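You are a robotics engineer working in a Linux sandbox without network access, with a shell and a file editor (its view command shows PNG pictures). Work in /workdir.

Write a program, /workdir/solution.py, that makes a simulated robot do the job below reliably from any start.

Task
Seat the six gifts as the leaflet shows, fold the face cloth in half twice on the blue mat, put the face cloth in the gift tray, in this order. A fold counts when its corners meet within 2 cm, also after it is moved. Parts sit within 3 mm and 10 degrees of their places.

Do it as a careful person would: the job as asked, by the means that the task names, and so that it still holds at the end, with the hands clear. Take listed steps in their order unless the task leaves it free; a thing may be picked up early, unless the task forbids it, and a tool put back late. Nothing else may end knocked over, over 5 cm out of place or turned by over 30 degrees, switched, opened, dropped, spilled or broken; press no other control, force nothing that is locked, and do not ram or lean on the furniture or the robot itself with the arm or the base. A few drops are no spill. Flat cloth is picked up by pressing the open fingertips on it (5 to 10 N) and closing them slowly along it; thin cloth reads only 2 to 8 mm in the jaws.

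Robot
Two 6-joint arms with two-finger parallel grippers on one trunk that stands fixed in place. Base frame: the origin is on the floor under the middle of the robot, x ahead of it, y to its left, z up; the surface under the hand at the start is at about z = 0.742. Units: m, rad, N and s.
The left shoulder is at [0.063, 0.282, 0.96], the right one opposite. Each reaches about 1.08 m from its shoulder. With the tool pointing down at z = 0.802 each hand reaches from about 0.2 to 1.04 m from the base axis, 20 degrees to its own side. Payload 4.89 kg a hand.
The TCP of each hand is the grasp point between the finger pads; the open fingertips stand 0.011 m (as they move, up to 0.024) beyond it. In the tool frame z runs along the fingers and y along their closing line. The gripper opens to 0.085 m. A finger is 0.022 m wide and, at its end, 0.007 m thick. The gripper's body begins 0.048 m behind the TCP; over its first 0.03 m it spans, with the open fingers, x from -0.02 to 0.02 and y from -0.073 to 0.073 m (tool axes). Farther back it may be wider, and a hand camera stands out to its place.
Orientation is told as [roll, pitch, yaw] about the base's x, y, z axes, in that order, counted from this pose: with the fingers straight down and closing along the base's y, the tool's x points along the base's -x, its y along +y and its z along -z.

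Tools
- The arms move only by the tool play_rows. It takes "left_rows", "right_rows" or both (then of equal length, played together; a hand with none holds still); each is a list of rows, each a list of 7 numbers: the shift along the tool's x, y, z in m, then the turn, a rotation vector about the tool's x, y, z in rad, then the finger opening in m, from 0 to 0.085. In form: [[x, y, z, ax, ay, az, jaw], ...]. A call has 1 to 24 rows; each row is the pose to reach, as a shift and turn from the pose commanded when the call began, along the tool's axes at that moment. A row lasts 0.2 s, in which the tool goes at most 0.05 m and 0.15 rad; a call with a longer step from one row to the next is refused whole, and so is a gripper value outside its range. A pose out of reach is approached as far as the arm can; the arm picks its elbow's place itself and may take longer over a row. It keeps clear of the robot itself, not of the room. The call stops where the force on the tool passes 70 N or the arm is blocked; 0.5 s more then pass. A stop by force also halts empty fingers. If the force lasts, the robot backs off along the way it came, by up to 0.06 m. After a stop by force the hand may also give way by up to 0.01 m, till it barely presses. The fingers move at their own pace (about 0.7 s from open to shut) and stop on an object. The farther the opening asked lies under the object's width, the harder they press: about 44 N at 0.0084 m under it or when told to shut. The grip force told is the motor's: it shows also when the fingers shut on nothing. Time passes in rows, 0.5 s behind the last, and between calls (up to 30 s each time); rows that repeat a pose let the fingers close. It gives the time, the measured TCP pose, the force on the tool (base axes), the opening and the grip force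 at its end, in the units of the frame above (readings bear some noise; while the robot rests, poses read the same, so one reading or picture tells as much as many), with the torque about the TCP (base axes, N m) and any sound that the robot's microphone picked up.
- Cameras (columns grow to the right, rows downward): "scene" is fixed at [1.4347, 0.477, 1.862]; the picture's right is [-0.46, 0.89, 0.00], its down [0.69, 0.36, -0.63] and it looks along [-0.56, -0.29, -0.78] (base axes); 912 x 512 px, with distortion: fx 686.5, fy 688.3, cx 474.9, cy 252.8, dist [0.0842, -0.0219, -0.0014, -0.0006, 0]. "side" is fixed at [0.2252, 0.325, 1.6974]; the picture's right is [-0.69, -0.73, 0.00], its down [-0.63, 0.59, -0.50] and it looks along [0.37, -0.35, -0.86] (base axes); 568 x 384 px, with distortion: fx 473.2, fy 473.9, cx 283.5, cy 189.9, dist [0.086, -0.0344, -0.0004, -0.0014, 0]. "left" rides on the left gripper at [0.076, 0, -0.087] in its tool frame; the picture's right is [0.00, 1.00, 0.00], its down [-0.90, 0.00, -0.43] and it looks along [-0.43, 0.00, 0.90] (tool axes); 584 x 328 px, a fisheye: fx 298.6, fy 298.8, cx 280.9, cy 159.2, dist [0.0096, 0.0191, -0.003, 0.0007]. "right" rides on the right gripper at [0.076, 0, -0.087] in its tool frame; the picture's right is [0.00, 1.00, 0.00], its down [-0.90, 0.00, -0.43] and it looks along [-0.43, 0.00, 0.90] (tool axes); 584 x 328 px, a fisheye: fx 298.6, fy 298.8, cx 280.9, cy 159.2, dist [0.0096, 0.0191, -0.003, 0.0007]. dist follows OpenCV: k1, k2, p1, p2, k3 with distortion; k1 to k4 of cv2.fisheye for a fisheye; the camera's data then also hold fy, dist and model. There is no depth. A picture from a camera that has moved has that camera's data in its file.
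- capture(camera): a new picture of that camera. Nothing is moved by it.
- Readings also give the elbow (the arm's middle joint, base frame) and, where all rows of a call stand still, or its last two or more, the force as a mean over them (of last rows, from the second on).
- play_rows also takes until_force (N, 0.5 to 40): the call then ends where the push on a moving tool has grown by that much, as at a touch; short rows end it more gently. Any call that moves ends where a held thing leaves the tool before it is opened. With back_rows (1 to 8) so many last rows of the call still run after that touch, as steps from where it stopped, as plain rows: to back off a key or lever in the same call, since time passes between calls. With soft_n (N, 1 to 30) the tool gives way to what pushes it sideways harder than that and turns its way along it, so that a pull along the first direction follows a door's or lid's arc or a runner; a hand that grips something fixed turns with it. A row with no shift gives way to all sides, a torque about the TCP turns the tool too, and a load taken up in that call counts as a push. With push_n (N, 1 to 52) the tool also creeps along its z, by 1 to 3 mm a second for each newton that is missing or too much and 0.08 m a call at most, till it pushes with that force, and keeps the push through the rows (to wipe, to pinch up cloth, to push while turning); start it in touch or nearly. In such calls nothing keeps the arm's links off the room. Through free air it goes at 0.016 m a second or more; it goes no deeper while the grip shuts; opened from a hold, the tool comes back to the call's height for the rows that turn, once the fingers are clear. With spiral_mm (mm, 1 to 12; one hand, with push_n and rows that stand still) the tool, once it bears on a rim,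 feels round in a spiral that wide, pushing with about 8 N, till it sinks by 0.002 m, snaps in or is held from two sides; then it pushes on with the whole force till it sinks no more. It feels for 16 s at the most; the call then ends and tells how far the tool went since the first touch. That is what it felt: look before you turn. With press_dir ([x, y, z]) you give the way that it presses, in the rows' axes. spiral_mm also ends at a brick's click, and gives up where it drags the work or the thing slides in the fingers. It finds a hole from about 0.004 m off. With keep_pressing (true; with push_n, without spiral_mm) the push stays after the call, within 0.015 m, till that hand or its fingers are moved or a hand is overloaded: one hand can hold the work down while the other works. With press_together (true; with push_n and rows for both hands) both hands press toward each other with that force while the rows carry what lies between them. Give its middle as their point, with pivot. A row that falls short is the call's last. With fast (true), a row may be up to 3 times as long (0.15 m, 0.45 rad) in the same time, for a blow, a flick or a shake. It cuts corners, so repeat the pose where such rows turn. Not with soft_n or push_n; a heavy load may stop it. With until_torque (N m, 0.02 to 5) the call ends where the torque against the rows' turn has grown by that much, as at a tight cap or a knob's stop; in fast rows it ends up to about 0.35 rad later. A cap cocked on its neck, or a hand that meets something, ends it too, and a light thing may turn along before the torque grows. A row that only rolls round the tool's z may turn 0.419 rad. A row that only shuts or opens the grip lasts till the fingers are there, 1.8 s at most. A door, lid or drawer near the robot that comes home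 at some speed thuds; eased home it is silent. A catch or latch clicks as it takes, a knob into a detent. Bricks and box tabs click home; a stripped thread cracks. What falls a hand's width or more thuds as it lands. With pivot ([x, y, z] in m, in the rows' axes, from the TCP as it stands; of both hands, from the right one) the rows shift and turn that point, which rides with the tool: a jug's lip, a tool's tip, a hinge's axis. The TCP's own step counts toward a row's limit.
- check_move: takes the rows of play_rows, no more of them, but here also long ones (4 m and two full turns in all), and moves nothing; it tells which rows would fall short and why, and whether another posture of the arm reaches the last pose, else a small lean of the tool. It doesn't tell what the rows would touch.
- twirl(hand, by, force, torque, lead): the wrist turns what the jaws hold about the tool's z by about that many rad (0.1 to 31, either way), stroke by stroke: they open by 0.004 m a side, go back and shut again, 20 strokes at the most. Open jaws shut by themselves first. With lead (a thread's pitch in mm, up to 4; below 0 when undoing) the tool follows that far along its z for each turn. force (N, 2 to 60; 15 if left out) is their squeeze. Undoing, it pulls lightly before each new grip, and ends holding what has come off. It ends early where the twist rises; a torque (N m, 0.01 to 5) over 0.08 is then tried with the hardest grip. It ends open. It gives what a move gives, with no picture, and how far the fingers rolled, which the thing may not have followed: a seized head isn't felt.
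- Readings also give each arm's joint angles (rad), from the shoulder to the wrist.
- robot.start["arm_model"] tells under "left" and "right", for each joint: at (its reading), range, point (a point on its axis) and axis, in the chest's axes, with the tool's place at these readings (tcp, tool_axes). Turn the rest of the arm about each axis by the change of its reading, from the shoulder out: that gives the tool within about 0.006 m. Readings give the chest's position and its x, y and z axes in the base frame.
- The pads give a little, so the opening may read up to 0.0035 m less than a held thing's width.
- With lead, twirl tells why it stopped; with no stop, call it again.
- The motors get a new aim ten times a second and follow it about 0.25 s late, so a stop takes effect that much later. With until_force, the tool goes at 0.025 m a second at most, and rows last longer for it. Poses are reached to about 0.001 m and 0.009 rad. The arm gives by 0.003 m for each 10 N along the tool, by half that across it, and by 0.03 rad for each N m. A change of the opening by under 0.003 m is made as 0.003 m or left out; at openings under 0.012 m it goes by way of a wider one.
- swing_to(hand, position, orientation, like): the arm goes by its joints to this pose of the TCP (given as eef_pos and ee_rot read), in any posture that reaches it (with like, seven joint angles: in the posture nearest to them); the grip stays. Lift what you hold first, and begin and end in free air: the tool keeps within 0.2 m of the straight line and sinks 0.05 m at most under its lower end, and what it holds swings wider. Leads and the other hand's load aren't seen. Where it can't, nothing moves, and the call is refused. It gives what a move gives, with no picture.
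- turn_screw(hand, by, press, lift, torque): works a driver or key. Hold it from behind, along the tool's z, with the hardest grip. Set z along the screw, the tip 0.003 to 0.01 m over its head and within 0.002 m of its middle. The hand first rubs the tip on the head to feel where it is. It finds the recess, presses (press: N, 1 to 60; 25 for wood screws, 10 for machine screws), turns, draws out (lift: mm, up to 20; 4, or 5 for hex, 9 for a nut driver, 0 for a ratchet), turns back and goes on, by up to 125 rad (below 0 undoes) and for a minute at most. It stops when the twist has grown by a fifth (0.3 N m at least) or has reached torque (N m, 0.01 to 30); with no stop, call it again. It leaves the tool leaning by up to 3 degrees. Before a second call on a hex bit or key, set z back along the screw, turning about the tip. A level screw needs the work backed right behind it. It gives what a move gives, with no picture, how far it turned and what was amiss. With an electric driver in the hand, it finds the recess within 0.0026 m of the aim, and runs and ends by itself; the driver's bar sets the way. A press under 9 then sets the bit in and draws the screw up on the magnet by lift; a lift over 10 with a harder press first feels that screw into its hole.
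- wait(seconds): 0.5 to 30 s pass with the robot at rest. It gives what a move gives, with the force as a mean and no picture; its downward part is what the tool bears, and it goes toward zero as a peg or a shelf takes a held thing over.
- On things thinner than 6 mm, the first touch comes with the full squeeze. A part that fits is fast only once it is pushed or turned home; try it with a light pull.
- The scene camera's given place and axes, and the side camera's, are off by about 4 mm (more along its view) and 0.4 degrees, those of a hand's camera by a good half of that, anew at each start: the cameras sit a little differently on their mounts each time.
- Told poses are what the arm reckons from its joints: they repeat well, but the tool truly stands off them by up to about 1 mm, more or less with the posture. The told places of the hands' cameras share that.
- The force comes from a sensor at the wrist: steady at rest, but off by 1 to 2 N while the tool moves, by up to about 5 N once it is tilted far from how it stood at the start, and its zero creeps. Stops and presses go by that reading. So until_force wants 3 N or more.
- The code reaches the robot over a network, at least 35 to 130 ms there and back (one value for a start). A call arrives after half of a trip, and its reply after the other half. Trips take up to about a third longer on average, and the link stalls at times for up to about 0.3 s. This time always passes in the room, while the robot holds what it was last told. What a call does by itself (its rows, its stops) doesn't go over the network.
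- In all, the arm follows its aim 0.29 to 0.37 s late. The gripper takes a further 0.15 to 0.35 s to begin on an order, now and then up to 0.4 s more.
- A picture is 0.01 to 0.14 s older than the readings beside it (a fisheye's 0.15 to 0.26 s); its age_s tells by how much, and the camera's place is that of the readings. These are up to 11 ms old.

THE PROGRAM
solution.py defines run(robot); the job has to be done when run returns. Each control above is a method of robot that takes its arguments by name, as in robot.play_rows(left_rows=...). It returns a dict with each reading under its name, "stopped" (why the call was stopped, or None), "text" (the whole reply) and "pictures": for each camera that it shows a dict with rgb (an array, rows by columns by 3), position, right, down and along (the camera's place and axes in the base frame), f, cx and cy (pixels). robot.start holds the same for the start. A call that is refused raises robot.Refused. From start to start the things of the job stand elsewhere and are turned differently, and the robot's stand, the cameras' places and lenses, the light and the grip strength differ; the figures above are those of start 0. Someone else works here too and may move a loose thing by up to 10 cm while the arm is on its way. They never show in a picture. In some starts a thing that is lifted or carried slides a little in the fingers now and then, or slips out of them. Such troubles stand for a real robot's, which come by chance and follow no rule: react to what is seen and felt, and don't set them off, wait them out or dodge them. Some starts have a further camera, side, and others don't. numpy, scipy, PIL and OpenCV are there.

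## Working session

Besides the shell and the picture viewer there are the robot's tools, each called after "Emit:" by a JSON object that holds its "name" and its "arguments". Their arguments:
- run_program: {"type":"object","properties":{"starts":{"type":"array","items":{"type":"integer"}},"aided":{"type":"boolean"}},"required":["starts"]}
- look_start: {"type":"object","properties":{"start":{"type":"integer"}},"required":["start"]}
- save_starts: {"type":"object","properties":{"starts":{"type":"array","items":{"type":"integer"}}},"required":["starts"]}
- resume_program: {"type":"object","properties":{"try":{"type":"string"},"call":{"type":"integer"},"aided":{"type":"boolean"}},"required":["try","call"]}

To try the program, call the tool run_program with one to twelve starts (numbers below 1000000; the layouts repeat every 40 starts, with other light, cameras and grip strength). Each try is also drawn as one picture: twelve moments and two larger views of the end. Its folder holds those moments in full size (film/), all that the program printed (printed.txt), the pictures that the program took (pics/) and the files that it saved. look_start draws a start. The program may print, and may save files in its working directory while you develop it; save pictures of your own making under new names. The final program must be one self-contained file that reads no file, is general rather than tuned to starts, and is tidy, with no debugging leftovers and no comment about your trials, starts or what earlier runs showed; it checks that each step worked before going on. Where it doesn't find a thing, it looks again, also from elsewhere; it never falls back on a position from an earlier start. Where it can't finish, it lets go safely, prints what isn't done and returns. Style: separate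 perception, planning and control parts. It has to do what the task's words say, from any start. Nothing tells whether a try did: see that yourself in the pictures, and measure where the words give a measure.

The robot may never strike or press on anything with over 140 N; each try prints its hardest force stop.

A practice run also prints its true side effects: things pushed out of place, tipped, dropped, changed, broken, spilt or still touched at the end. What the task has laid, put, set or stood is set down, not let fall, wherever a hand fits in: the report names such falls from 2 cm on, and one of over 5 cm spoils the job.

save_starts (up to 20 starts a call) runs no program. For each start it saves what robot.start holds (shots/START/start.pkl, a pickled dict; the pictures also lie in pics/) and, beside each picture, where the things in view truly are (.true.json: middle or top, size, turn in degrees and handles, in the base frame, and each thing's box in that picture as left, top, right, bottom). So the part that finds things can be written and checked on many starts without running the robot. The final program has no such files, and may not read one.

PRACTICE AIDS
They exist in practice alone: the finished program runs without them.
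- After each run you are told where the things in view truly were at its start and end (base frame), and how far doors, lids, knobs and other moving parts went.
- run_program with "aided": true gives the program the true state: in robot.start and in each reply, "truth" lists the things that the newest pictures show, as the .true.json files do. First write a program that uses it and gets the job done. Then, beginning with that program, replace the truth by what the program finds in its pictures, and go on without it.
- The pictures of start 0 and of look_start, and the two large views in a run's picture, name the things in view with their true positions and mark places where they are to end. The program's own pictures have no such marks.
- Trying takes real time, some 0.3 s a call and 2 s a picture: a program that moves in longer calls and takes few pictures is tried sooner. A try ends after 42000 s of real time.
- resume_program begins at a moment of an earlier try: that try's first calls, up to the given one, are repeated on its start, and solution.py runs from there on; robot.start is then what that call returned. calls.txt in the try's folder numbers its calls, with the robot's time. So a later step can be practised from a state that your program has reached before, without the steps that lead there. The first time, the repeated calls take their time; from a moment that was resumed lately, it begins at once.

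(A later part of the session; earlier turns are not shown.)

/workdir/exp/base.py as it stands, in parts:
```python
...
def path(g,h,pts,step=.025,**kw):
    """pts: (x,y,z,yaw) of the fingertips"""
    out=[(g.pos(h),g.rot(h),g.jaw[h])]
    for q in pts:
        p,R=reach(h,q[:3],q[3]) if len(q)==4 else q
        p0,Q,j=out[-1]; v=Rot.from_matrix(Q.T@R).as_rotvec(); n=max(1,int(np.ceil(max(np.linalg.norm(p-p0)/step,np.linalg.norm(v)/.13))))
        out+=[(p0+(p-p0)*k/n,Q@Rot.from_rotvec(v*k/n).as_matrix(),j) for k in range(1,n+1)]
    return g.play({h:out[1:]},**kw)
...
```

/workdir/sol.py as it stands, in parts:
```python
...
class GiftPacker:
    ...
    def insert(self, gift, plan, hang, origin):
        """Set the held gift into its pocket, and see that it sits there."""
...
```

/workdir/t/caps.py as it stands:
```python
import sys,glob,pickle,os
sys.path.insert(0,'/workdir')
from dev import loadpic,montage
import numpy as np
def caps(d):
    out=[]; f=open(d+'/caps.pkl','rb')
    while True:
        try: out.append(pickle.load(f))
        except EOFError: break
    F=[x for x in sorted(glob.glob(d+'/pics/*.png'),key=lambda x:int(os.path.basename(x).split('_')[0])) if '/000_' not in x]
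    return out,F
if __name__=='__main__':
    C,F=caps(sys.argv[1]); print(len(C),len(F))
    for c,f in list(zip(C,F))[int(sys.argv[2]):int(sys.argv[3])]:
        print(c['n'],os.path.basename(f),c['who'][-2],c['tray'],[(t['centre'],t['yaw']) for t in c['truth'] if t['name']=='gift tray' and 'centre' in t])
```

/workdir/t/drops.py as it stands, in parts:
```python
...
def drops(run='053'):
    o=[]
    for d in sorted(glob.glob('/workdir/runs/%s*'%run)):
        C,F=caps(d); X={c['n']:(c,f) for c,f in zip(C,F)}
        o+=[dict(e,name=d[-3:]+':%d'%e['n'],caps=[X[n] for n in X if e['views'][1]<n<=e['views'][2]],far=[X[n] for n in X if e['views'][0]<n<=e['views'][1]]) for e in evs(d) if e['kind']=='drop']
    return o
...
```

```bash
cd /workdir && cat src/40_plan.py
```

```text
# ======================================================================================
# Planning
# ======================================================================================

# A pose of a tool: the TCP's position, the tool's axes as columns, and the finger opening.
Pose = namedtuple("Pose", "position axes opening")

OPEN = 0.085
CAMERA_PLACE = np.array([0.076, 0.0, -0.087])
CAMERA_AXES = np.array([[0.0, 1.0, 0.0], [-0.9024, 0.0, -0.431], [-0.431, 0.0, 0.9024]])
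SIDE = {"left": 1, "right": -1}
ARM_BASE = {hand: np.array([0.06, 0.42 * side, 0.96]) for hand, side in SIDE.items()}
UPPER_ARM, FOREARM, WRIST_OFFSET, WRIST_LINK, TOOL_LENGTH = 0.425, 0.392, 0.134, 0.1, 0.242
ROLL_LIMIT = 2.98
UPPER_BALLS = 6
REST_PLACES = ((0.42, 0.42), (0.33, 0.58), (0.2, 0.7))

Posture = namedtuple("Posture", "slack roll centres radii")


def finger_reach(opening):
    """How far the fingertips stand beyond the TCP."""
    return np.sqrt(0.057 ** 2 - (opening / 2 - 0.0063) ** 2) - 0.033


def tool_axes(yaw, pitch=0.0, roll=0.0):
    """Unturned, the fingers point down, close along y and have the camera on their -x side."""
    return Rotation.from_euler("xyz", [roll, pitch, yaw]).as_matrix() * [-1, 1, -1]


def leaned(axes, toward, angle):
    """The same tool with its wrist tipped toward a level direction."""
    return Rotation.from_rotvec([-toward[1] * angle, toward[0] * angle, 0]).as_matrix() @ axes


def tips_at(point, axes, opening):
    """The pose that has the middle between the fingertips at a point."""
    return Pose(np.asarray(point) - finger_reach(opening) * axes[:, 2], axes, opening)


def tips(pose):
    return pose.position + finger_reach(pose.opening) * pose.axes[:, 2]


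def shifted(pose, shift):
    return pose._replace(position=pose.position + shift)


def camera_on(target, distance, yaw, pitch, raised):
    """The pose that shows a target in the hand's picture, raised by an angle over its middle."""
    axes, ray = tool_axes(yaw, pitch), np.cos(raised) * CAMERA_AXES[2] - np.sin(raised) * CAMERA_AXES[1]
    return Pose(target - axes @ (CAMERA_PLACE + distance * ray), axes, OPEN)


def rest_pose(hand, stage=0):
    """Where a hand waits; with each stage it is farther out of the other's way."""
    x, y = REST_PLACES[stage]
    return Pose(np.array([x, y * SIDE[hand], 1.2]), tool_axes(0.0), OPEN)


def cross(a, b):
    return np.array([a[1] * b[2] - a[2] * b[1], a[2] * b[0] - a[0] * b[2], a[0] * b[1] - a[1] * b[0]])


def wrist_frame(hand, position, along):
    """The wrist's centre, the normal of the arm's plane and the last link before the tool."""
    centre = position - TOOL_LENGTH * along
    out = centre - ARM_BASE[hand]
    swing = heading(out) + SIDE[hand] * np.arcsin(min(1.0, WRIST_OFFSET / norm(out[:2])))
    normal = np.array([-np.sin(swing), np.cos(swing), 0.0])
    return centre, normal, unit(cross(along, normal))


def wrist_span(hand, pose):
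    centre, normal, link = wrist_frame(hand, pose.position, pose.axes[:, 2])
    return norm(centre - WRIST_LINK * link + SIDE[hand] * WRIST_OFFSET * normal - ARM_BASE[hand])


def posture(hand, pose):
    """The arm's spare reach, its wrist roll, and balls that cover it from fingers to shoulder."""
    x, z = pose.axes[:, 0], pose.axes[:, 2]
    centre, normal, link = wrist_frame(hand, pose.position, z)
    bend = centre - WRIST_LINK * link
    wrist = bend + SIDE[hand] * WRIST_OFFSET * normal
    span, way = norm(wrist - ARM_BASE[hand]), unit(wrist - ARM_BASE[hand])
    ahead = np.clip((UPPER_ARM ** 2 - FOREARM ** 2 + span ** 2) / (2 * span), 0, UPPER_ARM)
    elbow = ARM_BASE[hand] + ahead * way + np.sqrt(UPPER_ARM ** 2 - ahead ** 2) * cross(way, normal)
    finger, knuckle = pose.opening / 2 + 0.005, 0.04 + pose.opening / 8
    gripper = np.array([[0, side * y, z] for y, z in ((finger, 0.005), (finger + 0.008, -0.028), (knuckle, -0.065))
                        for side in (1, -1)] + [[0.085, 0, -0.105], [0, 0, -0.11], [0, 0, -0.175]])
    centres = np.vstack([pose.position + gripper @ pose.axes.T, centre, bend, (bend + wrist) / 2,
                         np.linspace(wrist, elbow, 8),
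                         np.linspace(elbow, ARM_BASE[hand], UPPER_BALLS) - SIDE[hand] * WRIST_OFFSET * normal])
    radii = np.array([0.013] * 4 + [0.026, 0.026, 0.035, 0.045, 0.045, 0.058, 0.058, 0.045, 0.058]
                     + [0.045] * 6 + [0.07, 0.075] + [0.06] * (UPPER_BALLS - 1))
    roll = np.arctan2(cross(link, x) @ z, -link @ x)
    return Posture(min(UPPER_ARM + FOREARM - span, span - 0.17), roll, centres, radii)


def sweep(hand, start, goal, share):
    """A pose on the straight way between two, with the wrist rolling within its range."""
    rolls = [posture(hand, pose).roll for pose in (start, goal)]
    poses = []
    for t in share:
        position = start.position + t * (goal.position - start.position)
        z = unit((1 - t) * start.axes[:, 2] + t * goal.axes[:, 2])
        link, roll = wrist_frame(hand, position, z)[2], rolls[0] + t * (rolls[1] - rolls[0])
        x = np.sin(roll) * cross(z, link) - np.cos(roll) * link
        poses.append(Pose(position, np.stack([x, cross(z, x), z], 1), goal.opening))
    return poses


def turn_between(a, b):
    return np.arccos(np.clip((np.trace(a.axes.T @ b.axes) - 1) / 2, -1, 1))


def arm_gap(a, b):
    return (norm(a.centres[:, None] - b.centres) - a.radii[:, None] - b.radii).min()


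class Bench:
    """What is known of the things on the table."""

    def __init__(self):
        self.mat = self.tray = None
        self.leaflet_sides = (1, -1)
        self.loose = {}
        self.seated = set()
        self.cloth = np.zeros((0, 2))

    def pocket(self, gift):
        return Spot(np.array([*to_world(self.tray, gift.pocket), self.tray[2]]), POCKET_FLOOR)

    def things(self, points, but=None):
        """For each thing on the mat: how far the points are from it, and the height of its top."""
        found = [(box_distance(self.tray, TRAY, points), TRAY_RIM)]
        for gift, spot in {**self.loose, **{g: self.pocket(g) for g in self.seated}}.items():
            if gift is not but:
                found.append((box_distance(spot.pose, (gift.width, gift.length), points)
                              if gift.period else norm(points - spot.pose[:2]) - gift.width / 2,
                              spot.foot + gift.height))
        if len(self.cloth):
            found.append((norm(points[:, None] - self.cloth).min(1) + 0.005, TABLE + 0.06))
        return found

    def room(self, arm):
        """How far an arm stays from the leaflet's side of the mat and, fingers aside, the table."""
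        gaps = [(arm.centres[4:, 2] - arm.radii[4:]).min() - TABLE + 0.02]
        slope = unit([LEAFLET_DEPTH, LEAFLET_HEIGHT])
        for side in self.leaflet_sides:
            out = side * to_local(self.mat, arm.centres)[:, 1] - MAT[1] / 2
            from_top = np.stack([out - LEAFLET_DEPTH, arm.centres[:, 2] - TABLE - LEAFLET_HEIGHT], 1)
            distance = np.where(from_top[:, 0] > 0, from_top[:, 1], np.where(
                from_top @ slope > 0, norm(from_top), from_top @ leftward(slope)))
            gaps.append((distance - arm.radii)[:-UPPER_BALLS].min())
        return min(gaps)

    def tray_room(self, arm):
        """How far an arm stays from the tray with the gifts in it."""
        insert = np.array([*to_world(self.tray, box(*INSERT).mean(0)), self.tray[2]])
        walls = np.abs(box_distance(self.tray, TRAY - 0.004, arm.centres)) - 0.002
        gifts = box_distance(insert, np.ptp(box(*INSERT), axis=0), arm.centres)
        return min((norm(np.maximum(np.stack([gaps, arm.centres[:, 2] - top], 1), 0)) - arm.radii).min()
                   for gaps, top in ((walls, TRAY_RIM), (gifts, TABLE + 0.062)))

    def margin(self, hand, pose, other=None):
        """The least of spare reach, spare wrist roll and spare room; a pose is good above zero."""
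        arm = posture(hand, pose)
        spare = [arm.slack - 0.008, 0.1 * (ROLL_LIMIT - abs(arm.roll)), self.room(arm) - 0.015]
        return min(spare + ([arm_gap(arm, other) - 0.02] if other else []))

    def route(self, hand, start, goal, other):
        """Poses that lead through free air to the goal: straight, or else by a detour."""
        def least(way):
            return min(self.margin(hand, pose, other) for a, b in zip([start] + way, way)
                       for pose in sweep(hand, a, b, np.linspace(0.1, 1, 10)))

        def drawn_in(pose, z, pull, aside):
            shift = pull * unit((ARM_BASE[hand] - pose.position)[:2]) + (0, aside * SIDE[hand])
            position = at_height(pose.position[:2] + shift, max(z, pose.position[2]))
            return Pose(position, pose.axes, goal.opening)

        needed = min(0.0, self.margin(hand, start, other), self.margin(hand, goal, other)) - 0.002
        ways = [[goal]]
        for aside, z, pull in itertools.product((0.0, 0.2), (0.95, 1.08, 1.15), (0.0, 0.08, 0.16)):
            first, last = (drawn_in(pose, z, pull, aside) for pose in (start, goal))
            ways += [[first, goal], [last, goal], [first, last, goal]]
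        return next((way for way in ways if least(way) > needed), None)


def best_choice(choices, rate):
    rated = [(rate(choice), k) for k, choice in enumerate(choices)]
    return choices[max(rated)[1]] if rated and np.isfinite(max(rated)[0]) else None


def plan_look(bench, hands, target, distance, yaws, raised, now):
    """A hand and its pose to look at a point from as straight above as its reach allows."""
    def rate(choice):
        hand, pose, pitch = choice
        if bench.margin(hand, pose) < 0.005:
            return -np.inf
        travel = norm(pose.position - now[hand].position) + 0.05 * turn_between(pose, now[hand])
        return pitch - 0.5 * travel

    choices = [(hand, camera_on(target, distance, yaw, pitch, raised), pitch) for hand in hands
               for yaw in yaws for pitch in (0.15, 0.0, -0.15, -0.3, -0.5)]
    choice = best_choice(choices, rate)
    return choice and choice[:2]


def plan_peer(bench, targets, place, now):
    """A hand and its pose that has its camera at a place and shows the targets clear of the fingers."""
    def rate(choice):
        hand, pose = choice
        x, y, _ = CAMERA_AXES @ pose.axes.T @ unit(targets - place).T
        off_centre = max(np.abs(x).max() / 0.65, np.abs(y + 0.17).max() / 0.27)
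        if (off_centre > 1 or tips(pose)[2] < TABLE + 0.05 or bench.margin(hand, pose) < 0.003
                or bench.tray_room(posture(hand, pose)) < 0.008):
            return -np.inf
        return -norm(pose.position - now[hand].position) - 0.1 * turn_between(pose, now[hand]) - 0.3 * off_centre

    tools = [tool_axes(yaw, pitch) for yaw in np.arange(24) * np.pi / 12 for pitch in np.arange(-0.6, 0.7, 0.15)]
    return best_choice([(hand, Pose(place - axes @ CAMERA_PLACE, axes, OPEN)) for hand in HANDS for axes in tools], rate)


Transfer = namedtuple("Transfer", "hand yaw pitch turn spread")
HOVER = 0.085


def gift_grasp(gift, spot, yaw, pitch):
    """The tool's pose on a gift; yaw is counted from the gift's own."""
    depth = min(gift.height - 0.013, 0.018) - 0.008 * abs(np.sin(pitch))
    width = gift.width if abs(np.sin(yaw)) > 0.7 else gift.length
    return tips_at(at_height(spot.pose, spot.foot + gift.height - depth),
                   tool_axes(spot.pose[2] + yaw, pitch), width)


def finger_room(bench, gift, grasp):
    """How much room the fingers have beside a gift that they hold."""
    spots = [(x, side * (grasp.opening / 2 + 0.009), 0) for x in (-0.012, 0, 0.012) for side in (1, -1)]
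    points = (tips(grasp) + np.array(spots) @ grasp.axes.T)[:, :2]
    things = bench.things(points, but=gift)
    things[0] = (np.abs(things[0][0]), TRAY_RIM - 0.004)
    return min([0.02] + [gaps.min() for gaps, top in things if top > tips(grasp)[2]])


def plan_transfer(bench, gift, spot, goal, now, favoured):
    """How to take a gift from its spot to the goal with one hand, or None if no hand can."""
    quarters = np.pi / 2 * np.arange(4)
    turns = np.arange(0, 2 * np.pi, gift.period or np.pi / 6)
    yaws = quarters if gift.period else turns
    choices = []
    for pitches in ((0.0,), (-0.2, 0.2), (-0.4, 0.4), (-0.6,)):
        for hand, pitch in itertools.product(HANDS, pitches):
            def rate(place, yaw):
                grasp = gift_grasp(gift, place, yaw, pitch)
                margin = min(bench.margin(hand, shifted(grasp, UP * z)) for z in (0, HOVER))
                return grasp, margin, finger_room(bench, gift, grasp)

            ends = [(yaw, *rate(goal, yaw)) for yaw in quarters]
            for yaw in yaws:
                grasp, margin, room = rate(spot, yaw)
                for end_yaw, end, end_margin, end_room in ends:
                    turn = end_yaw - yaw
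                    if min(margin, end_margin) < 0 or np.abs(wrap(turns - turn)).min() > 0.01:
                        continue
                    if end_room < 0.002 or room < -0.002 or grasp.opening > OPEN - 0.008:
                        continue
                    score = (20 * min(margin, end_margin, 0.02) + 100 * min(room, 0.012)
                             + 60 * min(end_room, 0.008) - 30 * grasp.opening + (hand in favoured)
                             - 0.1 * (turn_between(now[hand], grasp) + turn_between(grasp, end)))
                    spread = np.clip(2 * room - 0.004, 0.008, 0.02)
                    choices.append((score, Transfer(hand, yaw, pitch, turn, spread)))
        if choices:
            return max(choices)[1]
    return None


def plan_staging(bench, gift, spot, now, favoured):
    """A free spot on the mat to which a gift can be taken, and from there to its pocket."""
    points = Chart(bench.mat, MAT - 0.1, 0.04).points.reshape(-1, 2)
    free = np.min([gaps for gaps, _ in bench.things(points, but=gift)], 0) > gift.length / 2 + 0.03
    stretch = np.max([norm(points - ARM_BASE[hand][:2]) for hand in HANDS], 0)
    for point in points[free][np.argsort(stretch[free])][:24:3]:
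        for turn in (0.0, 0.8, -0.8, 1.6, -1.6):
            stage = Spot(np.array([*point, spot.pose[2] + turn]), TABLE)
            if (plan_transfer(bench, gift, spot, stage, now, favoured)
                    and plan_transfer(bench, gift, stage, bench.pocket(gift), now, favoured)):
                return stage
    return None


def carry_way(bench, gift, hand, start, end, hang):
    """A way to above the end pose that keeps the gift's foot, hang below the TCP, just clear."""
    way = sweep(hand, start, end, np.linspace(0, 1, 2 + int(norm(end.position - start.position) / 0.03)))
    points = np.array([tips(pose)[:2] for pose in way])
    tops = np.max([np.where(gaps < gift.length / 2 + 0.045, top, TABLE)
                   for gaps, top in bench.things(points, but=gift)], 0)
    heights = np.maximum.accumulate(np.maximum(tops + 0.014 + hang, start.position[2]))
    return [Pose(at_height(pose.position, z), pose.axes, start.opening) for pose, z in zip(way, heights)]
```

```bash
cd /workdir && cat src/60_control.py src/90_run.py
```

```text
# ======================================================================================
# Control
# ======================================================================================

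ALL_YAWS = np.radians(np.arange(-180, 180, 30))


class Setback(Exception):
    """A move did not go as planned; the step has to look again and start over."""


class Slip(Setback):
    """A held thing has left the fingers."""


def persist(arms, step, tries, failure):
    """Do a step, letting go and starting it over after each setback."""
    last = None
    for _ in range(tries):
        try:
            return step()
        except Setback as setback:
            last = setback
            arms.let_go()
    raise Unfinished(f"{failure} ({last})")


class Arms:
    """Moves the two hands and keeps their latest readings."""

    def __init__(self, robot, bench):
        self.robot, self.bench, self.readings = robot, bench, robot.start
        self.openings = {hand: min(OPEN, max(0.0, self.width(hand))) for hand in HANDS}

    def width(self, hand):
        return self.readings[hand + "_width"]

    def holds(self, hand):
        return self.readings[hand + "_grip_force"] > 3 and self.width(hand) > 0.002

    def force(self, hand):
        return np.array(self.readings[hand + "_ft_force"])

    def pose(self, hand):
        roll, pitch, yaw = self.readings[hand + "_ee_rot"]
        return Pose(np.array(self.readings[hand + "_eef_pos"]), tool_axes(yaw, pitch, roll),
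                    self.openings[hand])

    def poses(self):
        return {hand: self.pose(hand) for hand in HANDS}

    def is_at(self, hand, goal):
        now = self.pose(hand)
        return norm(now.position - goal.position) < 0.012 and turn_between(now, goal) < 0.08

    def play(self, paths, **options):
        """Play one pose a row for each hand; tells whether a touch that was asked for ended it."""
        for first in range(0, len(next(iter(paths.values()))), 24):
            rows = {}
            for hand, path in paths.items():
                now = self.pose(hand)
                rows[hand + "_rows"] = [np.concatenate([
                    (pose.position - now.position) @ now.axes,
                    Rotation.from_matrix(now.axes.T @ pose.axes).as_rotvec(),
                    [np.clip(pose.opening, 0, OPEN)]]).tolist() for pose in path[first:first + 24]]
            try:
                self.readings = self.robot.play_rows(**rows, **options)
            except self.robot.Refused as refusal:
                raise Setback(f"a move was refused: {refusal}") from refusal
            self.openings.update({hand: rows[hand + "_rows"][-1][6] for hand in paths})
            stopped = self.readings["stopped"]
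            if stopped and ("spiral_mm" in options or "as was asked" in stopped):
                return True
            if stopped:
                raise (Slip if "left the tool" in stopped else Setback)(stopped)
        if "out of reach" in self.readings["text"] and not all(self.is_at(h, p[-1]) for h, p in paths.items()):
            raise Setback("a hand fell short")
        return False

    def follow(self, ways, step=0.04, turn=0.13, **options):
        """Lead the hands together along straight lines through their poses."""
        paths = {hand: [self.pose(hand)] for hand in ways}
        for goals in zip(*ways.values()):
            count, excess = 1, np.inf
            while excess > 1:
                share = np.linspace(0, 1, count + 1)
                legs = [sweep(hand, paths[hand][-1], goal, share) for hand, goal in zip(ways, goals)]
                excess = max(max(norm(a.position - b.position) / step, turn_between(a, b) / turn)
                             for leg in legs for a, b in zip(leg, leg[1:]))
                count = max(count + 1, int(count * excess))
            for hand, leg in zip(ways, legs):
                paths[hand] += leg[1:]
        return self.play({hand: path[1:] + path[-1:] for hand, path in paths.items()}, **options)

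    def move(self, hand, *way, **options):
        return self.follow({hand: way}, **options)

    def grip(self, hand, opening):
        """Open or shut the fingers and wait until they are there or hold something."""
        for _ in range(3):
            before = self.width(hand)
            self.play({hand: [self.pose(hand)._replace(opening=opening)] * 2})
            if abs(self.width(hand) - opening) < 0.002 or abs(self.width(hand) - before) < 0.0005:
                return

    def rise(self, hand, z):
        """Lift the fingertips to at least a height, drawing the arm in if it is at full stretch."""
        now = self.pose(hand)
        if tips(now)[2] < z - 0.005:
            goal = shifted(now, UP * (z - tips(now)[2]))
            lacking = max(0.0, 0.01 - posture(hand, goal).slack)
            self.move(hand, shifted(goal, lacking * unit(ARM_BASE[hand] - goal.position)))

    def travel(self, hand, goal):
        """Go to a pose through free air, sending the other arm to rest if it is in the way."""
        other = HANDS[hand == "left"]
        if self._try_route(hand, goal):
            return
        for resting, stage in ((other, 0), (hand, 0), (other, 0), (other, 1), (other, 2)):
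            if self._try_route(resting, rest_pose(resting, stage)) and self._try_route(hand, goal):
                return
        raise Setback(f"the {hand} arm has no free way")

    def clear_way(self, hand, way):
        """Send the other arm to rest if it stands near these poses."""
        other, arms = HANDS[hand == "left"], [posture(hand, pose) for pose in way]

        def gap():
            beside = posture(other, self.pose(other))
            return min(arm_gap(arm, beside) for arm in arms)

        for stage in range(len(REST_PLACES)):
            if gap() < 0.04:
                self._try_route(other, rest_pose(other, stage))
        if gap() < 0.01:
            raise Setback(f"the {other} arm is in the way")

    def clear_view(self, hand, target):
        """Send the other arm to rest if it may hide what this hand is to look at."""
        other = HANDS[hand == "left"]
        if norm((posture(other, self.pose(other)).centres - target)[:, :2]).min() < 0.28:
            self._try_route(other, rest_pose(other))

    def _try_route(self, hand, goal):
        other = HANDS[hand == "left"]
        beside = posture(other, self.pose(other))
        way = (arm_gap(posture(hand, goal), beside) > 0.01
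               and self.bench.route(hand, self.pose(hand), goal, beside))
        if way:
            with suppress(Setback):
                self.move(hand, *way)
        return self.is_at(hand, goal)

    def let_go(self):
        """Set down whatever the hands hold, open them and lift them clear."""
        for hand in HANDS:
            for step in (self._lower, self._open, lambda h: self.rise(h, TABLE + 0.11)):
                with suppress(Setback):
                    step(hand)

    def _lower(self, hand):
        if self.holds(hand):
            now = self.pose(hand)
            self.move(hand, shifted(now, UP * min(0.0, TABLE + 0.012 - tips(now)[2])),
                      step=0.005, until_force=5)

    def _open(self, hand):
        self.grip(hand, np.clip(self.width(hand) + 0.007, 0.03, OPEN))

    def rest(self, hand):
        if norm(self.pose(hand).position - rest_pose(hand).position) > 0.02:
            self.travel(hand, rest_pose(hand))


class Eyes:
    """Takes pictures, moving a hand where that is needed, and keeps the bench up to date."""

    def __init__(self, robot, arms, bench):
        self.robot, self.arms, self.bench = robot, arms, bench
        self.fixed = [name for name in robot.start["pictures"] if name not in HANDS] or ["scene"]
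        self.balances, self.mounts = {}, {}

    def view(self, camera, picture=None):
        if picture is None:
            time.sleep(0.3)  # pictures lag, so the arm has to have been still for a moment
            picture = self.robot.capture(camera=camera)["pictures"][camera]
        view = View(picture, self.balances.get(camera), self.mounts.get(camera),
                    self.arms.width(camera) if camera in HANDS else None)
        self.balances[camera] = view.balance
        return view

    def look_at(self, target, distance, hands=HANDS, yaws=ALL_YAWS, raised=0.0):
        plan = plan_look(self.bench, hands, target, distance, yaws, raised, self.arms.poses())
        if plan is None:
            return None
        try:
            self.arms.travel(*plan)
        except Setback:
            return None
        return self.view(plan[0])

    def look_around(self):
        """Views of the mat from one place after another."""
        for camera in self.fixed:
            yield self.view(camera)
        for spot in ((0, 0), (-0.22, 0), (0.22, 0), (-0.1, 0.15), (-0.1, -0.15)):
            view = self.look_at(at_height(to_world(self.bench.mat, spot), TABLE), 0.42)
            if view:
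                yield view

    def peer(self, targets, place):
        """A view of some points with a hand's camera at a place, or None."""
        plan = plan_peer(self.bench, targets, place, self.arms.poses())
        with suppress(Setback):
            if plan:
                self.arms.travel(*plan)
                return self.view(plan[0])
        return None

    def circle(self, point):
        """Slanted views of a point from up to four sides."""
        targets = point + at_height(disc(0.06)[::12])
        nearest = heading(min((base - point for base in ARM_BASE.values()), key=norm))
        tries = ((self.peer(targets, point + at_height(out * direction(nearest + side), 0.18))
                  for out in (0.15, 0.1, 0.05)) for side in (2.3, 0.8, -0.8, -2.3))
        return list(filter(None, (next(filter(None, views), None) for views in tries)))

    def survey(self):
        """Find the mat, the leaflet and the tray; gives the views that were used."""
        bench = self.bench
        views = [self.view(*item) for item in self.robot.start["pictures"].items()]
        bench.mat = find_mat(views) if views else None
        if bench.mat is None:
            for hand in HANDS:
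                self.arms.rise(hand, rest_pose(hand).position[2])
                views.append(self.view(hand))
                self.arms.rest(hand)
            views += [self.view(camera) for camera in self.fixed]
            bench.mat = find_mat(views)
        if bench.mat is None:
            raise Unfinished("the blue mat was not found")
        for hand in HANDS:
            self.arms.rise(hand, TABLE + LEAFLET_HEIGHT + 0.04)
        overview = self.look_at(at_height(bench.mat, TABLE), 0.46)
        views += [overview] if overview else []
        bench.leaflet_sides = (leaflet_side(views, bench.mat),)
        self.find_tray(views)
        return views

    def find_tray(self, views=(), may_move=True):
        mat, earlier = self.bench.mat, self.bench.tray if self.mounts else None
        found = [find_tray(view, mat, earlier) for view in views]
        further = (find_tray(view, mat, earlier) for view in (self.look_around() if may_move else ()))
        for score, pose in itertools.chain(sorted(found, key=lambda f: -f[0]), further):
            if score > 0.4:
                self.bench.tray = pose
                return
        raise Setback("the gift tray was not found")

    def track_tray(self, view):
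        """Update the tray from a close view; tells whether it could be measured exactly."""
        bench = self.bench
        pose = measure_tray(view, bench.tray)
        if pose is None:
            score, rough = find_tray(view, bench.mat, bench.tray if self.mounts else None)
            pose = measure_tray(view, rough) if score > 0.25 else None
        if pose is not None:
            bench.tray = pose
        return pose is not None

    def view_insert(self, hands, turn, distance):
        """A view of the insert from one side, in which the tray has been measured."""
        target = at_height(to_world(self.bench.tray, box(*INSERT).mean(0)), INSERT_TOP)
        yaws = heading(target - ARM_BASE[hands[0]]) + turn + np.array([-0.3, 0.0, 0.3])
        view = self.look_at(target, distance, hands, yaws)
        if view and not self.track_tray(view):
            self.find_tray()
            raise Setback("the tray is not where it was")
        return view

    def views_of_insert(self, hand, sides):
        views = []
        for turn, distance in sides:
            before = self.bench.tray
            view = self.view_insert([hand], turn, distance)
            if views and norm(before[:2] - self.bench.tray[:2]) > (0.004 if hand in self.mounts else 0.016):
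                raise Setback("the tray has moved")
            views += [view] if view else []
        return views

    def calibrate(self, hand):
        """Find how a hand's camera sits on its mount, from views of the insert from all sides."""
        views = self.views_of_insert(hand, ((0.0, 0.3), (-1.7, 0.2), (1.7, 0.2)))
        self.mounts[hand] = np.zeros(6)
        if len(views) > 1:
            shots = [shot for view in views for shot in tray_shots(view, self.bench.tray)]
            self.bench.tray, self.mounts[hand], _ = fit_edges(
                shots, self.bench.tray, (0.014, 0.006, 0.002), fit_mount=True)

    def check_gifts(self):
        """Look at the insert from two sides and keep as seated only the gifts that show so."""
        hand = min(self.mounts or HANDS, key=lambda h: norm(ARM_BASE[h][:2] - self.bench.tray[:2]))
        views = self.views_of_insert(hand, ((-1.2, 0.2), (1.2, 0.2)))
        views += self.views_of_insert(hand, ((0.0, 0.2),)) if len(views) < 2 else []
        self.bench.seated = {gift for gift in GIFTS if sits_in(views, gift, self.bench.pocket(gift))}
        for gift in self.bench.seated:
            self.bench.loose.pop(gift, None)

    def find_gift(self, gift, views=()):
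        chart = Chart(self.bench.mat, MAT + (0.16, 0.04), 0.002)
        found = [spot_gift(view, gift, chart, self.bench.tray) for view in views]
        further = (spot_gift(view, gift, chart, self.bench.tray) for view in self.look_around())
        while not found or max(f[0] for f in found) < (0.55 if gift.period else 0.72):
            sighting = next(further, None)
            if sighting is None:
                break
            found.append(sighting)
        score, spot = max(found, key=lambda f: f[0])
        if score < 0.3:
            raise Unfinished(f"the {gift.name} was not found")
        self.bench.loose[gift] = spot

    def find_cloth(self, z=TABLE + 0.004, distance=0.48):
        """The cloth, its outline taken to be at a height, from a hand's view that shows all of it."""
        bench = self.bench
        guesses = [bench.cloth.mean(0)] if len(bench.cloth) else []
        guesses += [to_world(bench.mat, (x, 0)) for x in (0.0, 0.2, -0.2)]
        cloth = None
        for count in range(5):
            target = at_height(guesses[0], z)
            hands = sorted(HANDS, key=lambda h: (h not in self.mounts, norm(ARM_BASE[h] - target)))
            for hand in hands[::-1] if count == 3 else hands:
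                self.arms.clear_view(hand, target)
                view = self.look_at(target, distance + 0.03 * min(count, 2), [hand], raised=0.14)
                if view:
                    break
            shown = view or self.view(self.fixed[0])
            outline, whole = cloth_outline(shown, bench.mat, z)
            if outline is None:
                guesses.append(guesses.pop(0))
                continue
            bench.cloth, guesses[0] = outline[::10], outline.mean(0)
            cloth = describe_cloth(shown, outline, z)
            if whole and view:
                self.track_tray(view)
                break
        if cloth is None:
            raise Unfinished("the face cloth was not found")
        return cloth

    def find_folded(self, expected, layers):
        """The folded cloth and its corners, in the order of those expected."""
        cloth = self.find_cloth(TABLE + 0.004 * layers, 0.36)
        quad = fitted_quad(cloth.outline, expected)
        if quad is None:
            raise Setback("a fold went wrong")
        return cloth, quad

    def hems_at(self, quad, k, layers):
        """The hems at one corner of the cloth, measured from straight above."""
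        corner = at_height(quad[k], TABLE + 0.005 * layers)
        inward = bisector(quad, k)
        targets = corner + at_height(turned([(-0.015, -0.015), (0.055, 0), (0, 0.055)], inward - np.pi / 4))
        home = unit(min((base - corner for base in ARM_BASE.values()), key=norm)[:2])
        for height, aside in ((0.155, 0.0), (0.2, 0.0), (0.18, 0.04), (0.2, 0.09)):
            view = self.peer(targets, corner + at_height(aside * home, height))
            hems = view and measure_corner(view, corner, inward)
            if hems:
                return hems
        raise Setback("a corner of the face cloth could not be measured")

    def gift_near(self, view, gift, point, span=0.24):
        """The exact spot of a gift that lies near a point in a close view, or None."""
        score, spot = spot_gift(view, gift, Chart((*point[:2], 0.0), (span, span), 0.0015),
                                self.bench.tray)
        return measure_gift(view, gift, spot) if score > 0.45 else None


class GiftPacker:
    """Seats the gifts in the insert, one after the other."""

    def __init__(self, arms, eyes, bench):
        self.arms, self.eyes, self.bench = arms, eyes, bench

    def seat_all(self):
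        for _ in range(3):
            for gift in GIFTS:
                if gift not in self.bench.seated:
                    persist(self.arms, lambda: self.seat(gift), 7, f"the {gift.name} is not seated")
            persist(self.arms, self.eyes.check_gifts, 3, "the gifts could not be checked")
            if len(self.bench.seated) == len(GIFTS):
                return
        raise Unfinished("not seated: " + ", ".join(g.name for g in GIFTS if g not in self.bench.seated))

    def seat(self, gift):
        if gift not in self.bench.loose:
            self.eyes.find_gift(gift)
        for _ in range(3):
            plan, stage = self.approach(gift)
            origin = self.bench.loose[gift]
            hang = self.pick_up(gift, plan)
            if stage is None:
                return self.insert(gift, plan, hang, origin)
            self.put_aside(gift, plan, hang, stage)
        raise Setback(f"the {gift.name} cannot be brought to its pocket")

    def plan(self, gift):
        """A transfer to the pocket, or else to a stage; one askew on the tray goes by a stage."""
        bench, now, favoured = self.bench, self.arms.poses(), self.eyes.mounts
        spot = bench.loose[gift]
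        plan = plan_transfer(bench, gift, spot, bench.pocket(gift), now, favoured)
        if plan and spot.foot <= TRAY_FLOOR:
            return plan, None
        stage = plan_staging(bench, gift, spot, now, favoured)
        if stage is None:
            del bench.loose[gift]
            raise Setback(f"no hand can take the {gift.name}")
        return plan_transfer(bench, gift, spot, stage, now, favoured), stage

    def approach(self, gift):
        """Hover over a gift until a close view shows it right under the hand."""
        for _ in range(4):
            plan, stage = self.plan(gift)
            if plan.hand not in self.eyes.mounts:
                self.eyes.calibrate(plan.hand)
            expected = self.bench.loose.pop(gift)
            grasp = gift_grasp(gift, expected, plan.yaw, plan.pitch)
            self.arms.travel(plan.hand, shifted(grasp, UP * HOVER)._replace(
                opening=min(OPEN, grasp.opening + plan.spread)))
            spot = self.eyes.gift_near(self.eyes.view(plan.hand), gift, expected.pose)
            if spot is None:
                raise Setback(f"the {gift.name} is not where it was")
            twist = wrap(spot.pose[2] - expected.pose[2], gift.period) if gift.period else 0.0
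            spot.pose[2] = expected.pose[2] + twist
            self.bench.loose[gift] = spot
            if norm(spot.pose[:2] - expected.pose[:2]) < 0.008 and abs(twist) < 0.12:
                return plan, stage
        raise Setback(f"the {gift.name} could not be measured")

    def pick_up(self, gift, plan):
        """Grip a gift; gives how far its foot hangs below the TCP."""
        arms, hand, spot = self.arms, plan.hand, self.bench.loose.pop(gift)
        grasp = gift_grasp(gift, spot, plan.yaw, plan.pitch)
        spread = grasp._replace(opening=arms.openings[hand])
        arms.move(hand, shifted(spread, UP * 0.028))
        if arms.move(hand, spread, step=0.005, until_force=8):
            raise Setback("a finger met something")
        arms.grip(hand, grasp.opening - 0.0055)
        if not arms.holds(hand) or arms.width(hand) > grasp.opening + 0.003:
            raise Setback(f"the {gift.name} is not in the fingers")
        return arms.pose(hand).position[2] - spot.foot

    def held_at(self, gift, plan, hang, goal):
        """The hand's pose that has the held gift standing at a spot."""
        end = gift_grasp(gift, goal, plan.yaw + plan.turn, plan.pitch)
        return Pose(at_height(end.position, goal.foot + hang), end.axes, self.arms.openings[plan.hand])

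    def carry(self, gift, plan, hang, goal):
        arms, hand, end = self.arms, plan.hand, self.held_at(gift, plan, hang, goal)
        if self.bench.margin(hand, end) < -0.005:
            raise Setback("the place is out of this hand's reach")
        way = carry_way(self.bench, gift, hand, arms.pose(hand), end, hang)
        arms.clear_way(hand, way)
        arms.move(hand, *way, step=0.016, turn=0.1)

    def lower(self, hand, end):
        """Go down until the held gift touches; gives how far above the end pose that was."""
        arms = self.arms
        above = shifted(end, UP * (arms.pose(hand).position[2] - end.position[2]))
        arms.move(hand, above, shifted(end, UP * min(0.02, above.position[2] - end.position[2])), step=0.012)
        arms.move(hand, shifted(end, -UP * 0.01), step=0.002, until_force=5)
        return arms.pose(hand).position[2] - end.position[2]

    def release(self, hand):
        self.arms.grip(hand, self.arms.width(hand) + 0.007)
        self.arms.move(hand, shifted(self.arms.pose(hand), UP * HOVER))

    def put_aside(self, gift, plan, hang, spot):
        self.carry(gift, plan, hang, spot)
        self.lower(plan.hand, self.held_at(gift, plan, hang, spot))
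        self.release(plan.hand)
        self.bench.loose[gift] = spot

    def insert(self, gift, plan, hang, origin):
        """Set the held gift into its pocket, and see that it sits there."""
        arms, hand = self.arms, plan.hand
        try:
            self.hover(gift, plan, hang)
        except Setback:
            if arms.holds(hand):
                self.put_aside(gift, plan._replace(turn=0.0), hang, origin)
                self.eyes.find_tray()
            raise
        if self.lower(hand, self.held_at(gift, plan, hang, self.bench.pocket(gift))) > 0.0065:
            arms.play({hand: [arms.pose(hand)] * 3}, push_n=7, spiral_mm=4)
        self.release(hand)
        arms.grip(hand, OPEN)
        view = self.eyes.view(hand)
        self.eyes.track_tray(view)
        if not sits_in([view], gift, self.bench.pocket(gift)):
            spot = self.eyes.gift_near(view, gift, self.bench.pocket(gift).pose)
            self.bench.loose.update({gift: spot} if spot else {})
            raise Setback(f"the {gift.name} did not go into its pocket")
        self.bench.seated.add(gift)

    def hover(self, gift, plan, hang):
        """Carry the gift on until a close view shows its pocket right under it."""
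        for _ in range(4):
            aim = self.bench.pocket(gift)
            self.carry(gift, plan, hang, aim)
            if not self.eyes.track_tray(self.eyes.view(plan.hand)):
                self.eyes.find_tray([self.eyes.view(camera) for camera in self.eyes.fixed], False)
            elif norm(self.bench.pocket(gift).pose[:2] - aim.pose[:2]) < 0.008:
                return
        raise Setback("the pocket could not be measured")


def run(robot):
    bench = Bench()
    arms = Arms(robot, bench)
    eyes = Eyes(robot, arms, bench)
    try:
        views = persist(arms, eyes.survey, 2, "the bench could not be surveyed")
        chart = Chart(bench.mat, MAT, 0.01)
        pink = ndimage.binary_opening(chart.draw(views[0], ["pink"], TABLE + 0.015)["pink"] > 0.5, iterations=2)
        bench.cloth = chart.points[pink]
        for gift in GIFTS:
            eyes.find_gift(gift, views)
        GiftPacker(arms, eyes, bench).seat_all()
        ClothFolder(arms, eyes, bench).pack()
    except (Unfinished, Setback) as trouble:
        arms.let_go()
        print("Not done:", trouble)
```

```bash
cd /workdir && cat t/drops.py exp/g0.py exp/g1.py exp/dbg.py build.py
```

```text
import sys; sys.path.insert(0,'/workdir/t')
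from caps import *; from sol import *
np.set_printoptions(precision=3,suppress=True,linewidth=200)
def evs(d):
    f=open(d+'/ev.pkl','rb'); o=[]
    while True:
        try: o.append(pickle.load(f))
        except EOFError: return o
def drops(run='053'):
    o=[]
    for d in sorted(glob.glob('/workdir/runs/%s*'%run)):
        C,F=caps(d); X={c['n']:(c,f) for c,f in zip(C,F)}
        o+=[dict(e,name=d[-3:]+':%d'%e['n'],caps=[X[n] for n in X if e['views'][1]<n<=e['views'][2]],far=[X[n] for n in X if e['views'][0]<n<=e['views'][1]]) for e in evs(d) if e['kind']=='drop']
    return o
def views(e,k='caps'): return [View(loadpic(f),None,c['mount'],c['width']) for c,f in e[k]]
def crop(v,c,px,r=.036,draw=None):
    c=np.array(c); u=v.project(c); R=r*v.picture['f']/norm(c-v.origin); k=px/2/R; M=np.array([[k,0,px/2-k*u[0]],[0,k,px/2-k*u[1]]])
    im=cv2.warpAffine(np.ascontiguousarray(v.picture['rgb'][...,::-1]),M,(px,px),flags=cv2.INTER_CUBIC)
    if draw: draw(im,lambda P:v.project(P)*k+M[:,2])
    return im
if __name__=='__main__':
    D=sorted(drops(),key=lambda e:e['g']); ims=[]
    for e in D:
        I=[crop(v,e['true']['centre'],88,.046 if e['g']<2 else .032) for v in views(e)]; ims.append(np.hstack((I+[I[0]*0]*3)[:4]))
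    montage(ims,5,'v/m0.png',['%s t%d'%(e['name'],e['true']['tilt']) for e in D])
RNG=np.random.default_rng()
def true_of(g,near):
    T=TR.get('guest soap' if 'soap' in g.name else g.name); return min(T,key=lambda t:norm(t['centre'][:2]-near[:2]))
def drop(s,g,plan,hang):
    b,A,h=s.bench,s.arms,plan.hand; pk=b.pocket(g); u=RNG.random()
    p=pk.pose[:2]+RNG.normal(0,.012,2) if u<.3 else to_world(b.tray,(RNG.uniform(-.115,.07),RNG.uniform(-.11,-.02))) if u<.7 else to_world(b.tray,(RNG.uniform(-.13,-.07),RNG.uniform(-.06,.08)))
    s.carry(g,plan,hang,pk); now=A.pose(h)
    for _ in range(30):
        ax=now.axes@Rotation.from_rotvec([RNG.uniform(-.5,.5),RNG.uniform(-.95,.5),RNG.uniform(-1,1)]).as_matrix(); P=Pose(at_height(p,TABLE+.095),ax,now.opening)
        if b.margin(h,P)>0 and b.tray_room(posture(h,P))>0: A.move(h,shifted(now,UP*.02),P); break
    A.grip(h,OPEN); A.move(h,shifted(A.pose(h),UP*.06)); return p
def sa(s):
    for g in [GIFTS[k] for k in RNG.permutation(6)]:
        try:
            if g is not GIFTS[0] and RNG.random()<.25: s.seat(g); continue
            plan,stage=s.approach(g); hang=s.pick_up(g,plan); p=drop(s,g,plan,hang); 
            n0=ST['n']; list(itertools.islice(s.eyes.look_around(),len(s.eyes.fixed)+2)); c=np.array(true_of(g,p)['centre']); n1=ST['n']; s.eyes.circle(c+RNG.normal(0,.005,3)); N=(n0,n1,ST['n'])
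            t=true_of(g,c); ev('drop',g=GIFTS.index(g),views=N,true=t,seated=[GIFTS.index(x) for x in s.bench.seated],loose={GIFTS.index(x):tuple(v) for x,v in s.bench.loose.items()}); log('DROP',g.name,mm(to_local(s.bench.tray,t['centre'])),t['tilt'],t['foot_top_z'])
            s.bench.loose[g]=Spot(np.array([*t['centre'][:2],np.radians(t['yaw'])]),t['foot_top_z'][1]-g.height)
        except (Setback,Unfinished) as e: log('skip',e); s.arms.let_go()
    raise Unfinished('end')
GiftPacker.seat_all=sa
import pickle,functools,traceback
np.set_printoptions(precision=4,suppress=True,linewidth=250)
LOG=open('log.txt','w'); TR={}; ST={'n':0,'t':0}
def log(*a): print(f"[{ST['n']} t{ST['t']:.0f}]",*a,file=LOG,flush=True)
class Spy:
    def __init__(s,r): s.r=r; s.start=r.start; s.Refused=r.Refused; s.note(r.start)
    def note(s,r):
        ST['t']=r.get('time',ST['t'])
        for n in {t['name'] for t in r.get('truth') or []}: TR[n]=[t for t in r['truth'] if t['name']==n]
    def __getattr__(s,n):
        def f(**k):
            r=getattr(s.r,n)(**k); ST['n']+=1; s.note(r)
            if r.get('stopped') and 'as was asked' not in r['stopped']: log('STOP',r['stopped'])
            if 'sound' in r.get('text','').lower(): log('SOUND',[l for l in r['text'].split('\n') if 'sound' in l.lower()])
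            if n=='capture':
                with open('caps.pkl','ab') as o: pickle.dump(dict(n=ST['n'],t=ST['t'],cam=k['camera'],truth=r.get('truth'),width=ST['arms'].readings.get(k['camera']+'_width'),mount=ST['eyes'].mounts.get(k['camera']),mat=ST['eyes'].bench.mat,tray=ST['eyes'].bench.tray,who=[f.name for f in traceback.extract_stack()[-8:-1] if f.name!='g']),o)
            return r
        return f
def after(cls,name,fn=None):
    o=getattr(cls,name) if cls else globals()[name]
    def g(*a,**k):
        try: r=o(*a,**k)
        except (Setback,Unfinished) as e:
            A=ST['arms']; getattr(e,'logged',0) or log(name,'!!',str(e)[:70],*([[(A.width(h),A.readings[h+'_grip_force']) for h in HANDS]] if 'fingers' in str(e) else [l[:5]+l[l.find('('):] for l in A.readings['text'].split('\n') if 'out of reach' in l] if 'short' in str(e) else [])); e.logged=1; raise
        if fn: fn(r,*a,**k)
        return r
    setattr(cls,name,g) if cls else globals().__setitem__(name,g)
def terr(gift,pose):
    T=TR.get('guest soap' if 'soap' in gift.name else gift.name)
    if not T: return 'no truth'
    t=min(T,key=lambda t:norm(t['centre'][:2]-pose[:2])); return f"err {((pose[:2]-t['centre'][:2])*1000).round(1)} {wrap(np.degrees(pose[2])-t['yaw'],np.degrees(gift.period)) if gift.period else 0:.0f}deg foot {t['foot_top_z'][0]} tilt {t['tilt']}"
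after(Arms,'__init__',lambda r,s,*a: ST.update(arms=s)); after(Eyes,'__init__',lambda r,s,*a: ST.update(eyes=s))
after(Eyes,'calibrate',lambda r,s,h: log('mount',h,(s.mounts[h]*1000).round(1),'tray',s.bench.tray,[t['centre'] for t in TR.get('gift tray',[]) if 'centre' in t]))
after(GiftPacker,'approach',lambda r,s,g: log(g.name,r[0].hand,np.round(r[0][1:],3),r[1] or '',terr(g,s.bench.loose[g].pose)))
after(GiftPacker,'seat',lambda r,s,g: log('   seated',terr(g,s.bench.pocket(g).pose))); after(Eyes,'find_gift'); after(Arms,'travel')
after(GiftPacker,'lower',lambda r,s,h,e: log('   touch %.1f'%(r*1000),s.arms.force(h)))
after(Eyes,'check_gifts',lambda r,s: log('CHECK',len(s.bench.seated),[terr(g,s.bench.pocket(g).pose) for g in GIFTS if g not in s.bench.seated or 'foot 0.766 tilt 0' not in terr(g,s.bench.pocket(g).pose)]))
after(Arms,'play',lambda r,s,p,**k: 'spiral_mm' in k and log('   spiral',[l[:200] for l in s.readings['text'].split('\n') if ':' not in l[:22] or 'spiral' in l][:2],((s.pose(list(p)[0]).position-list(p.values())[0][0].position)*1000).round(1)))
after(Eyes,'track_tray',lambda r,s,v: r or log('tray lost'))
def own(): return np.array(TR['face cloth'][0]['own_corners'])
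def fc(r,s,*a,**k):
    with open('state%d.pkl'%ST['n'],'wb') as o: pickle.dump(dict(mat=s.bench.mat,tray=s.bench.tray,leaf=s.bench.leaflet_sides,mounts=s.mounts,cloth=s.bench.cloth),o)
    if 'face cloth' not in TR: return log('cloth',round(area(r.outline)/CLOTH**2,2))
    K=own(); log('cloth area %.2f true %.2f'%(area(r.outline)/CLOTH**2,TR['face cloth'][0]['lies_open']),'sides',(norm(K-np.roll(K,-1,0))*1000).round().astype(int),'diag',(norm(K[:2]-K[2:])*1000).round().astype(int),'cand',' '.join('%d:%d/%.1f'%(norm(K[:,:2]-c.point).argmin(),norm(K[:,:2]-c.point).min()*1000,c.likeness) for c in r.corners))
after(Eyes,'find_cloth',fc)
EV=open('ev.pkl','ab')
def ev(kind,**k): pickle.dump(dict(kind=kind,n=ST['n'],t=ST['t'],**k),EV); EV.flush()
mm=lambda a:(np.array(a)*1000).round().astype(int)
def gr(nm):
    def f(r,s,S):
        ST.update(w=[round(s.arms.width(h)*1000,1) for h in S],tk=[tips(S[h][1]) for h in S]); log('   '+nm,[(h[0],round(s.arms.width(h)*1000,1),round(s.arms.readings[h+'_grip_force']),'tilt %.2f'%np.arcsin(abs(S[h][1].axes[2,0]))) for h in S])
    after(ClothHands,nm,f)
for nm in ('pinch','scoop','grope'): gr(nm)
def rdy(r,s,P,o):
    ST.update(f0={h:s.arms.force(h)[2] for h in HANDS},plan=P,K0='face cloth' in TR and own())
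    if 'face cloth' in TR: log('   aim',[(h[0],int(norm(own()[:,:2]-k.take[1].point[:2]).argmin()),round(norm(own()[:,:2]-k.take[1].point[:2]).min()*1000)) for h,k in P.strokes.items()])
after(ClothHands,'get_ready',rdy); after(ClothHands,'handle')
after(ClothHands,'touch',lambda r,s,S: ST.update(force=[round(float(s.arms.force(h)[2]-ST['f0'][h]),1) for h in S]))
after(ClothHands,'pull_taut',lambda r,s,p: log('   taut',mm(norm(np.subtract(*map(tips,s.arms.poses().values())))),[round(float(norm(s.arms.force(h)[:2])),1) for h in HANDS],mm([s.arms.width(h) for h in HANDS]),[int(direction(k.lead[0].heading)@(k.lead[1].point-k.lead[0].point)[:2]>0) for k in p.strokes.values()]))
after(None,'unevenness',lambda r,o,q: log('   uneven %.1f'%(r*1000),mm(norm(q-np.roll(q,1,0)))))
def spr(r,s,w,l):
    if TR:
        K=own()[:,:2]; st=r[1].strip; bm,bs=(int(norm(K-p).argmin()) for p in st[:2]); ST['ord']=[bs,(2*bs-bm)%4,(2*bm-bs)%4,bm]
    log('ORDER',ST.get('ord'),'slant',round(r[1].slant,2),round(l,2)); ev('spread')
after(ClothFolder,'spread',spr)
def KK(): return own()[ST['ord']] if TR and 'ord' in ST else None
def hem(r,s,q,k,l):
    K=KK(); ev('hems',hems=tuple(r),quad=q.copy(),k=k,l=l,K=K)
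    if K is None: return log('   hems',l,k,mm(r.top-r.outer))
    u,v=(unit(q[1]-q[0]),q[1]-q[2]) if l<3 else (unit(q[0]-q[3]+q[1]-q[2]),q[0]-q[1]); v=leftward(u)*np.sign(leftward(u)@v); B=np.array([u,v]).T; P=K[:,:2]
    if l==2: log('   F1 corner',k,'lead',mm((P[2-k]-P[3-3*k])@B),'top err',mm((r.top-P[2-k])@B))
    if l>3 and k==0: log('   F2' if l==4 else '   END','u',mm((P-P[0])@u),'v',mm((P-P[0])@v),'z',mm(K[:,2]-TABLE),'top err',mm((r.top-P[3])@B),'outer err',mm(r.outer@B-(P@B).max(0)),'SPREAD %.1f'%(norm(P[:,None]-P).max()*1000))
after(Eyes,'hems_at',hem)
after(Eyes,'find_folded',lambda r,s,e,l: TR and ev({2:'F1',4:'F2',5:'END'}[l],K0=ST['K0'][ST['ord']],K1=KK(),quad=r[1].copy(),exp=e,slant=ST['plan'].slant,depth=dict(SCOOP_DEPTH),inset=dict(SCOOP_INSET),var=ST.get('var'),w=ST['w'],tk=ST['tk'],force=ST['force'],tray=s.bench.tray))
after(None,'plan_nudge',lambda r,b,p,sh,l: log('   nudge',mm(sh),slant(r)))
for nm in ('fold_once','fold_again','stow'): after(ClothFolder,nm)
_run=run
def run(robot):
    t=time.time()
    try: _run(Spy(robot))
    finally: log('real',round(time.time()-t))
import glob,sys
s=''.join(open(f).read() for f in sorted(glob.glob('/workdir/src/*.py')))
open('/workdir/sol.py','w').write(s)
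if len(sys.argv)>1:
    open('/workdir/solution.py','w').write(s+''.join('\n'+open(f).read() for f in sys.argv[1:] if f!='final'))
```

```bash
cd /workdir && python t/drops.py && python -c "
import sys; sys.path.insert(0,'t')
from drops import *
D=drops(); print(len(D)); print(D[0]['true']); print(D[0].keys()); print([len(e['caps']) for e in D]); print([len(e['far']) for e in D])
"; nproc; free -g
```

```text
23
{'name': 'face cream jar', 'centre': [0.427, -0.156, 0.764], 'size': [0.048, 0.048, 0.036], 'yaw': -94.0, 'tilt': 0, 'foot_top_z': [0.746, 0.782]}
dict_keys(['kind', 'n', 't', 'g', 'views', 'true', 'seated', 'loose', 'name', 'caps', 'far'])
[4, 4, 4, 4, 4, 4, 4, 4, 4, 4, 4, 4, 4, 4, 4, 4, 4, 4, 4, 4, 4, 4, 4]
[4, 4, 4, 4, 4, 4, 4, 4, 4, 4, 4, 4, 4, 4, 4, 4, 4, 4, 4, 4, 4, 4, 4]
2
               total        used        free      shared  buff/cache   available
Mem:               3           0           3           0           0           3
Swap:              0           0           0
```

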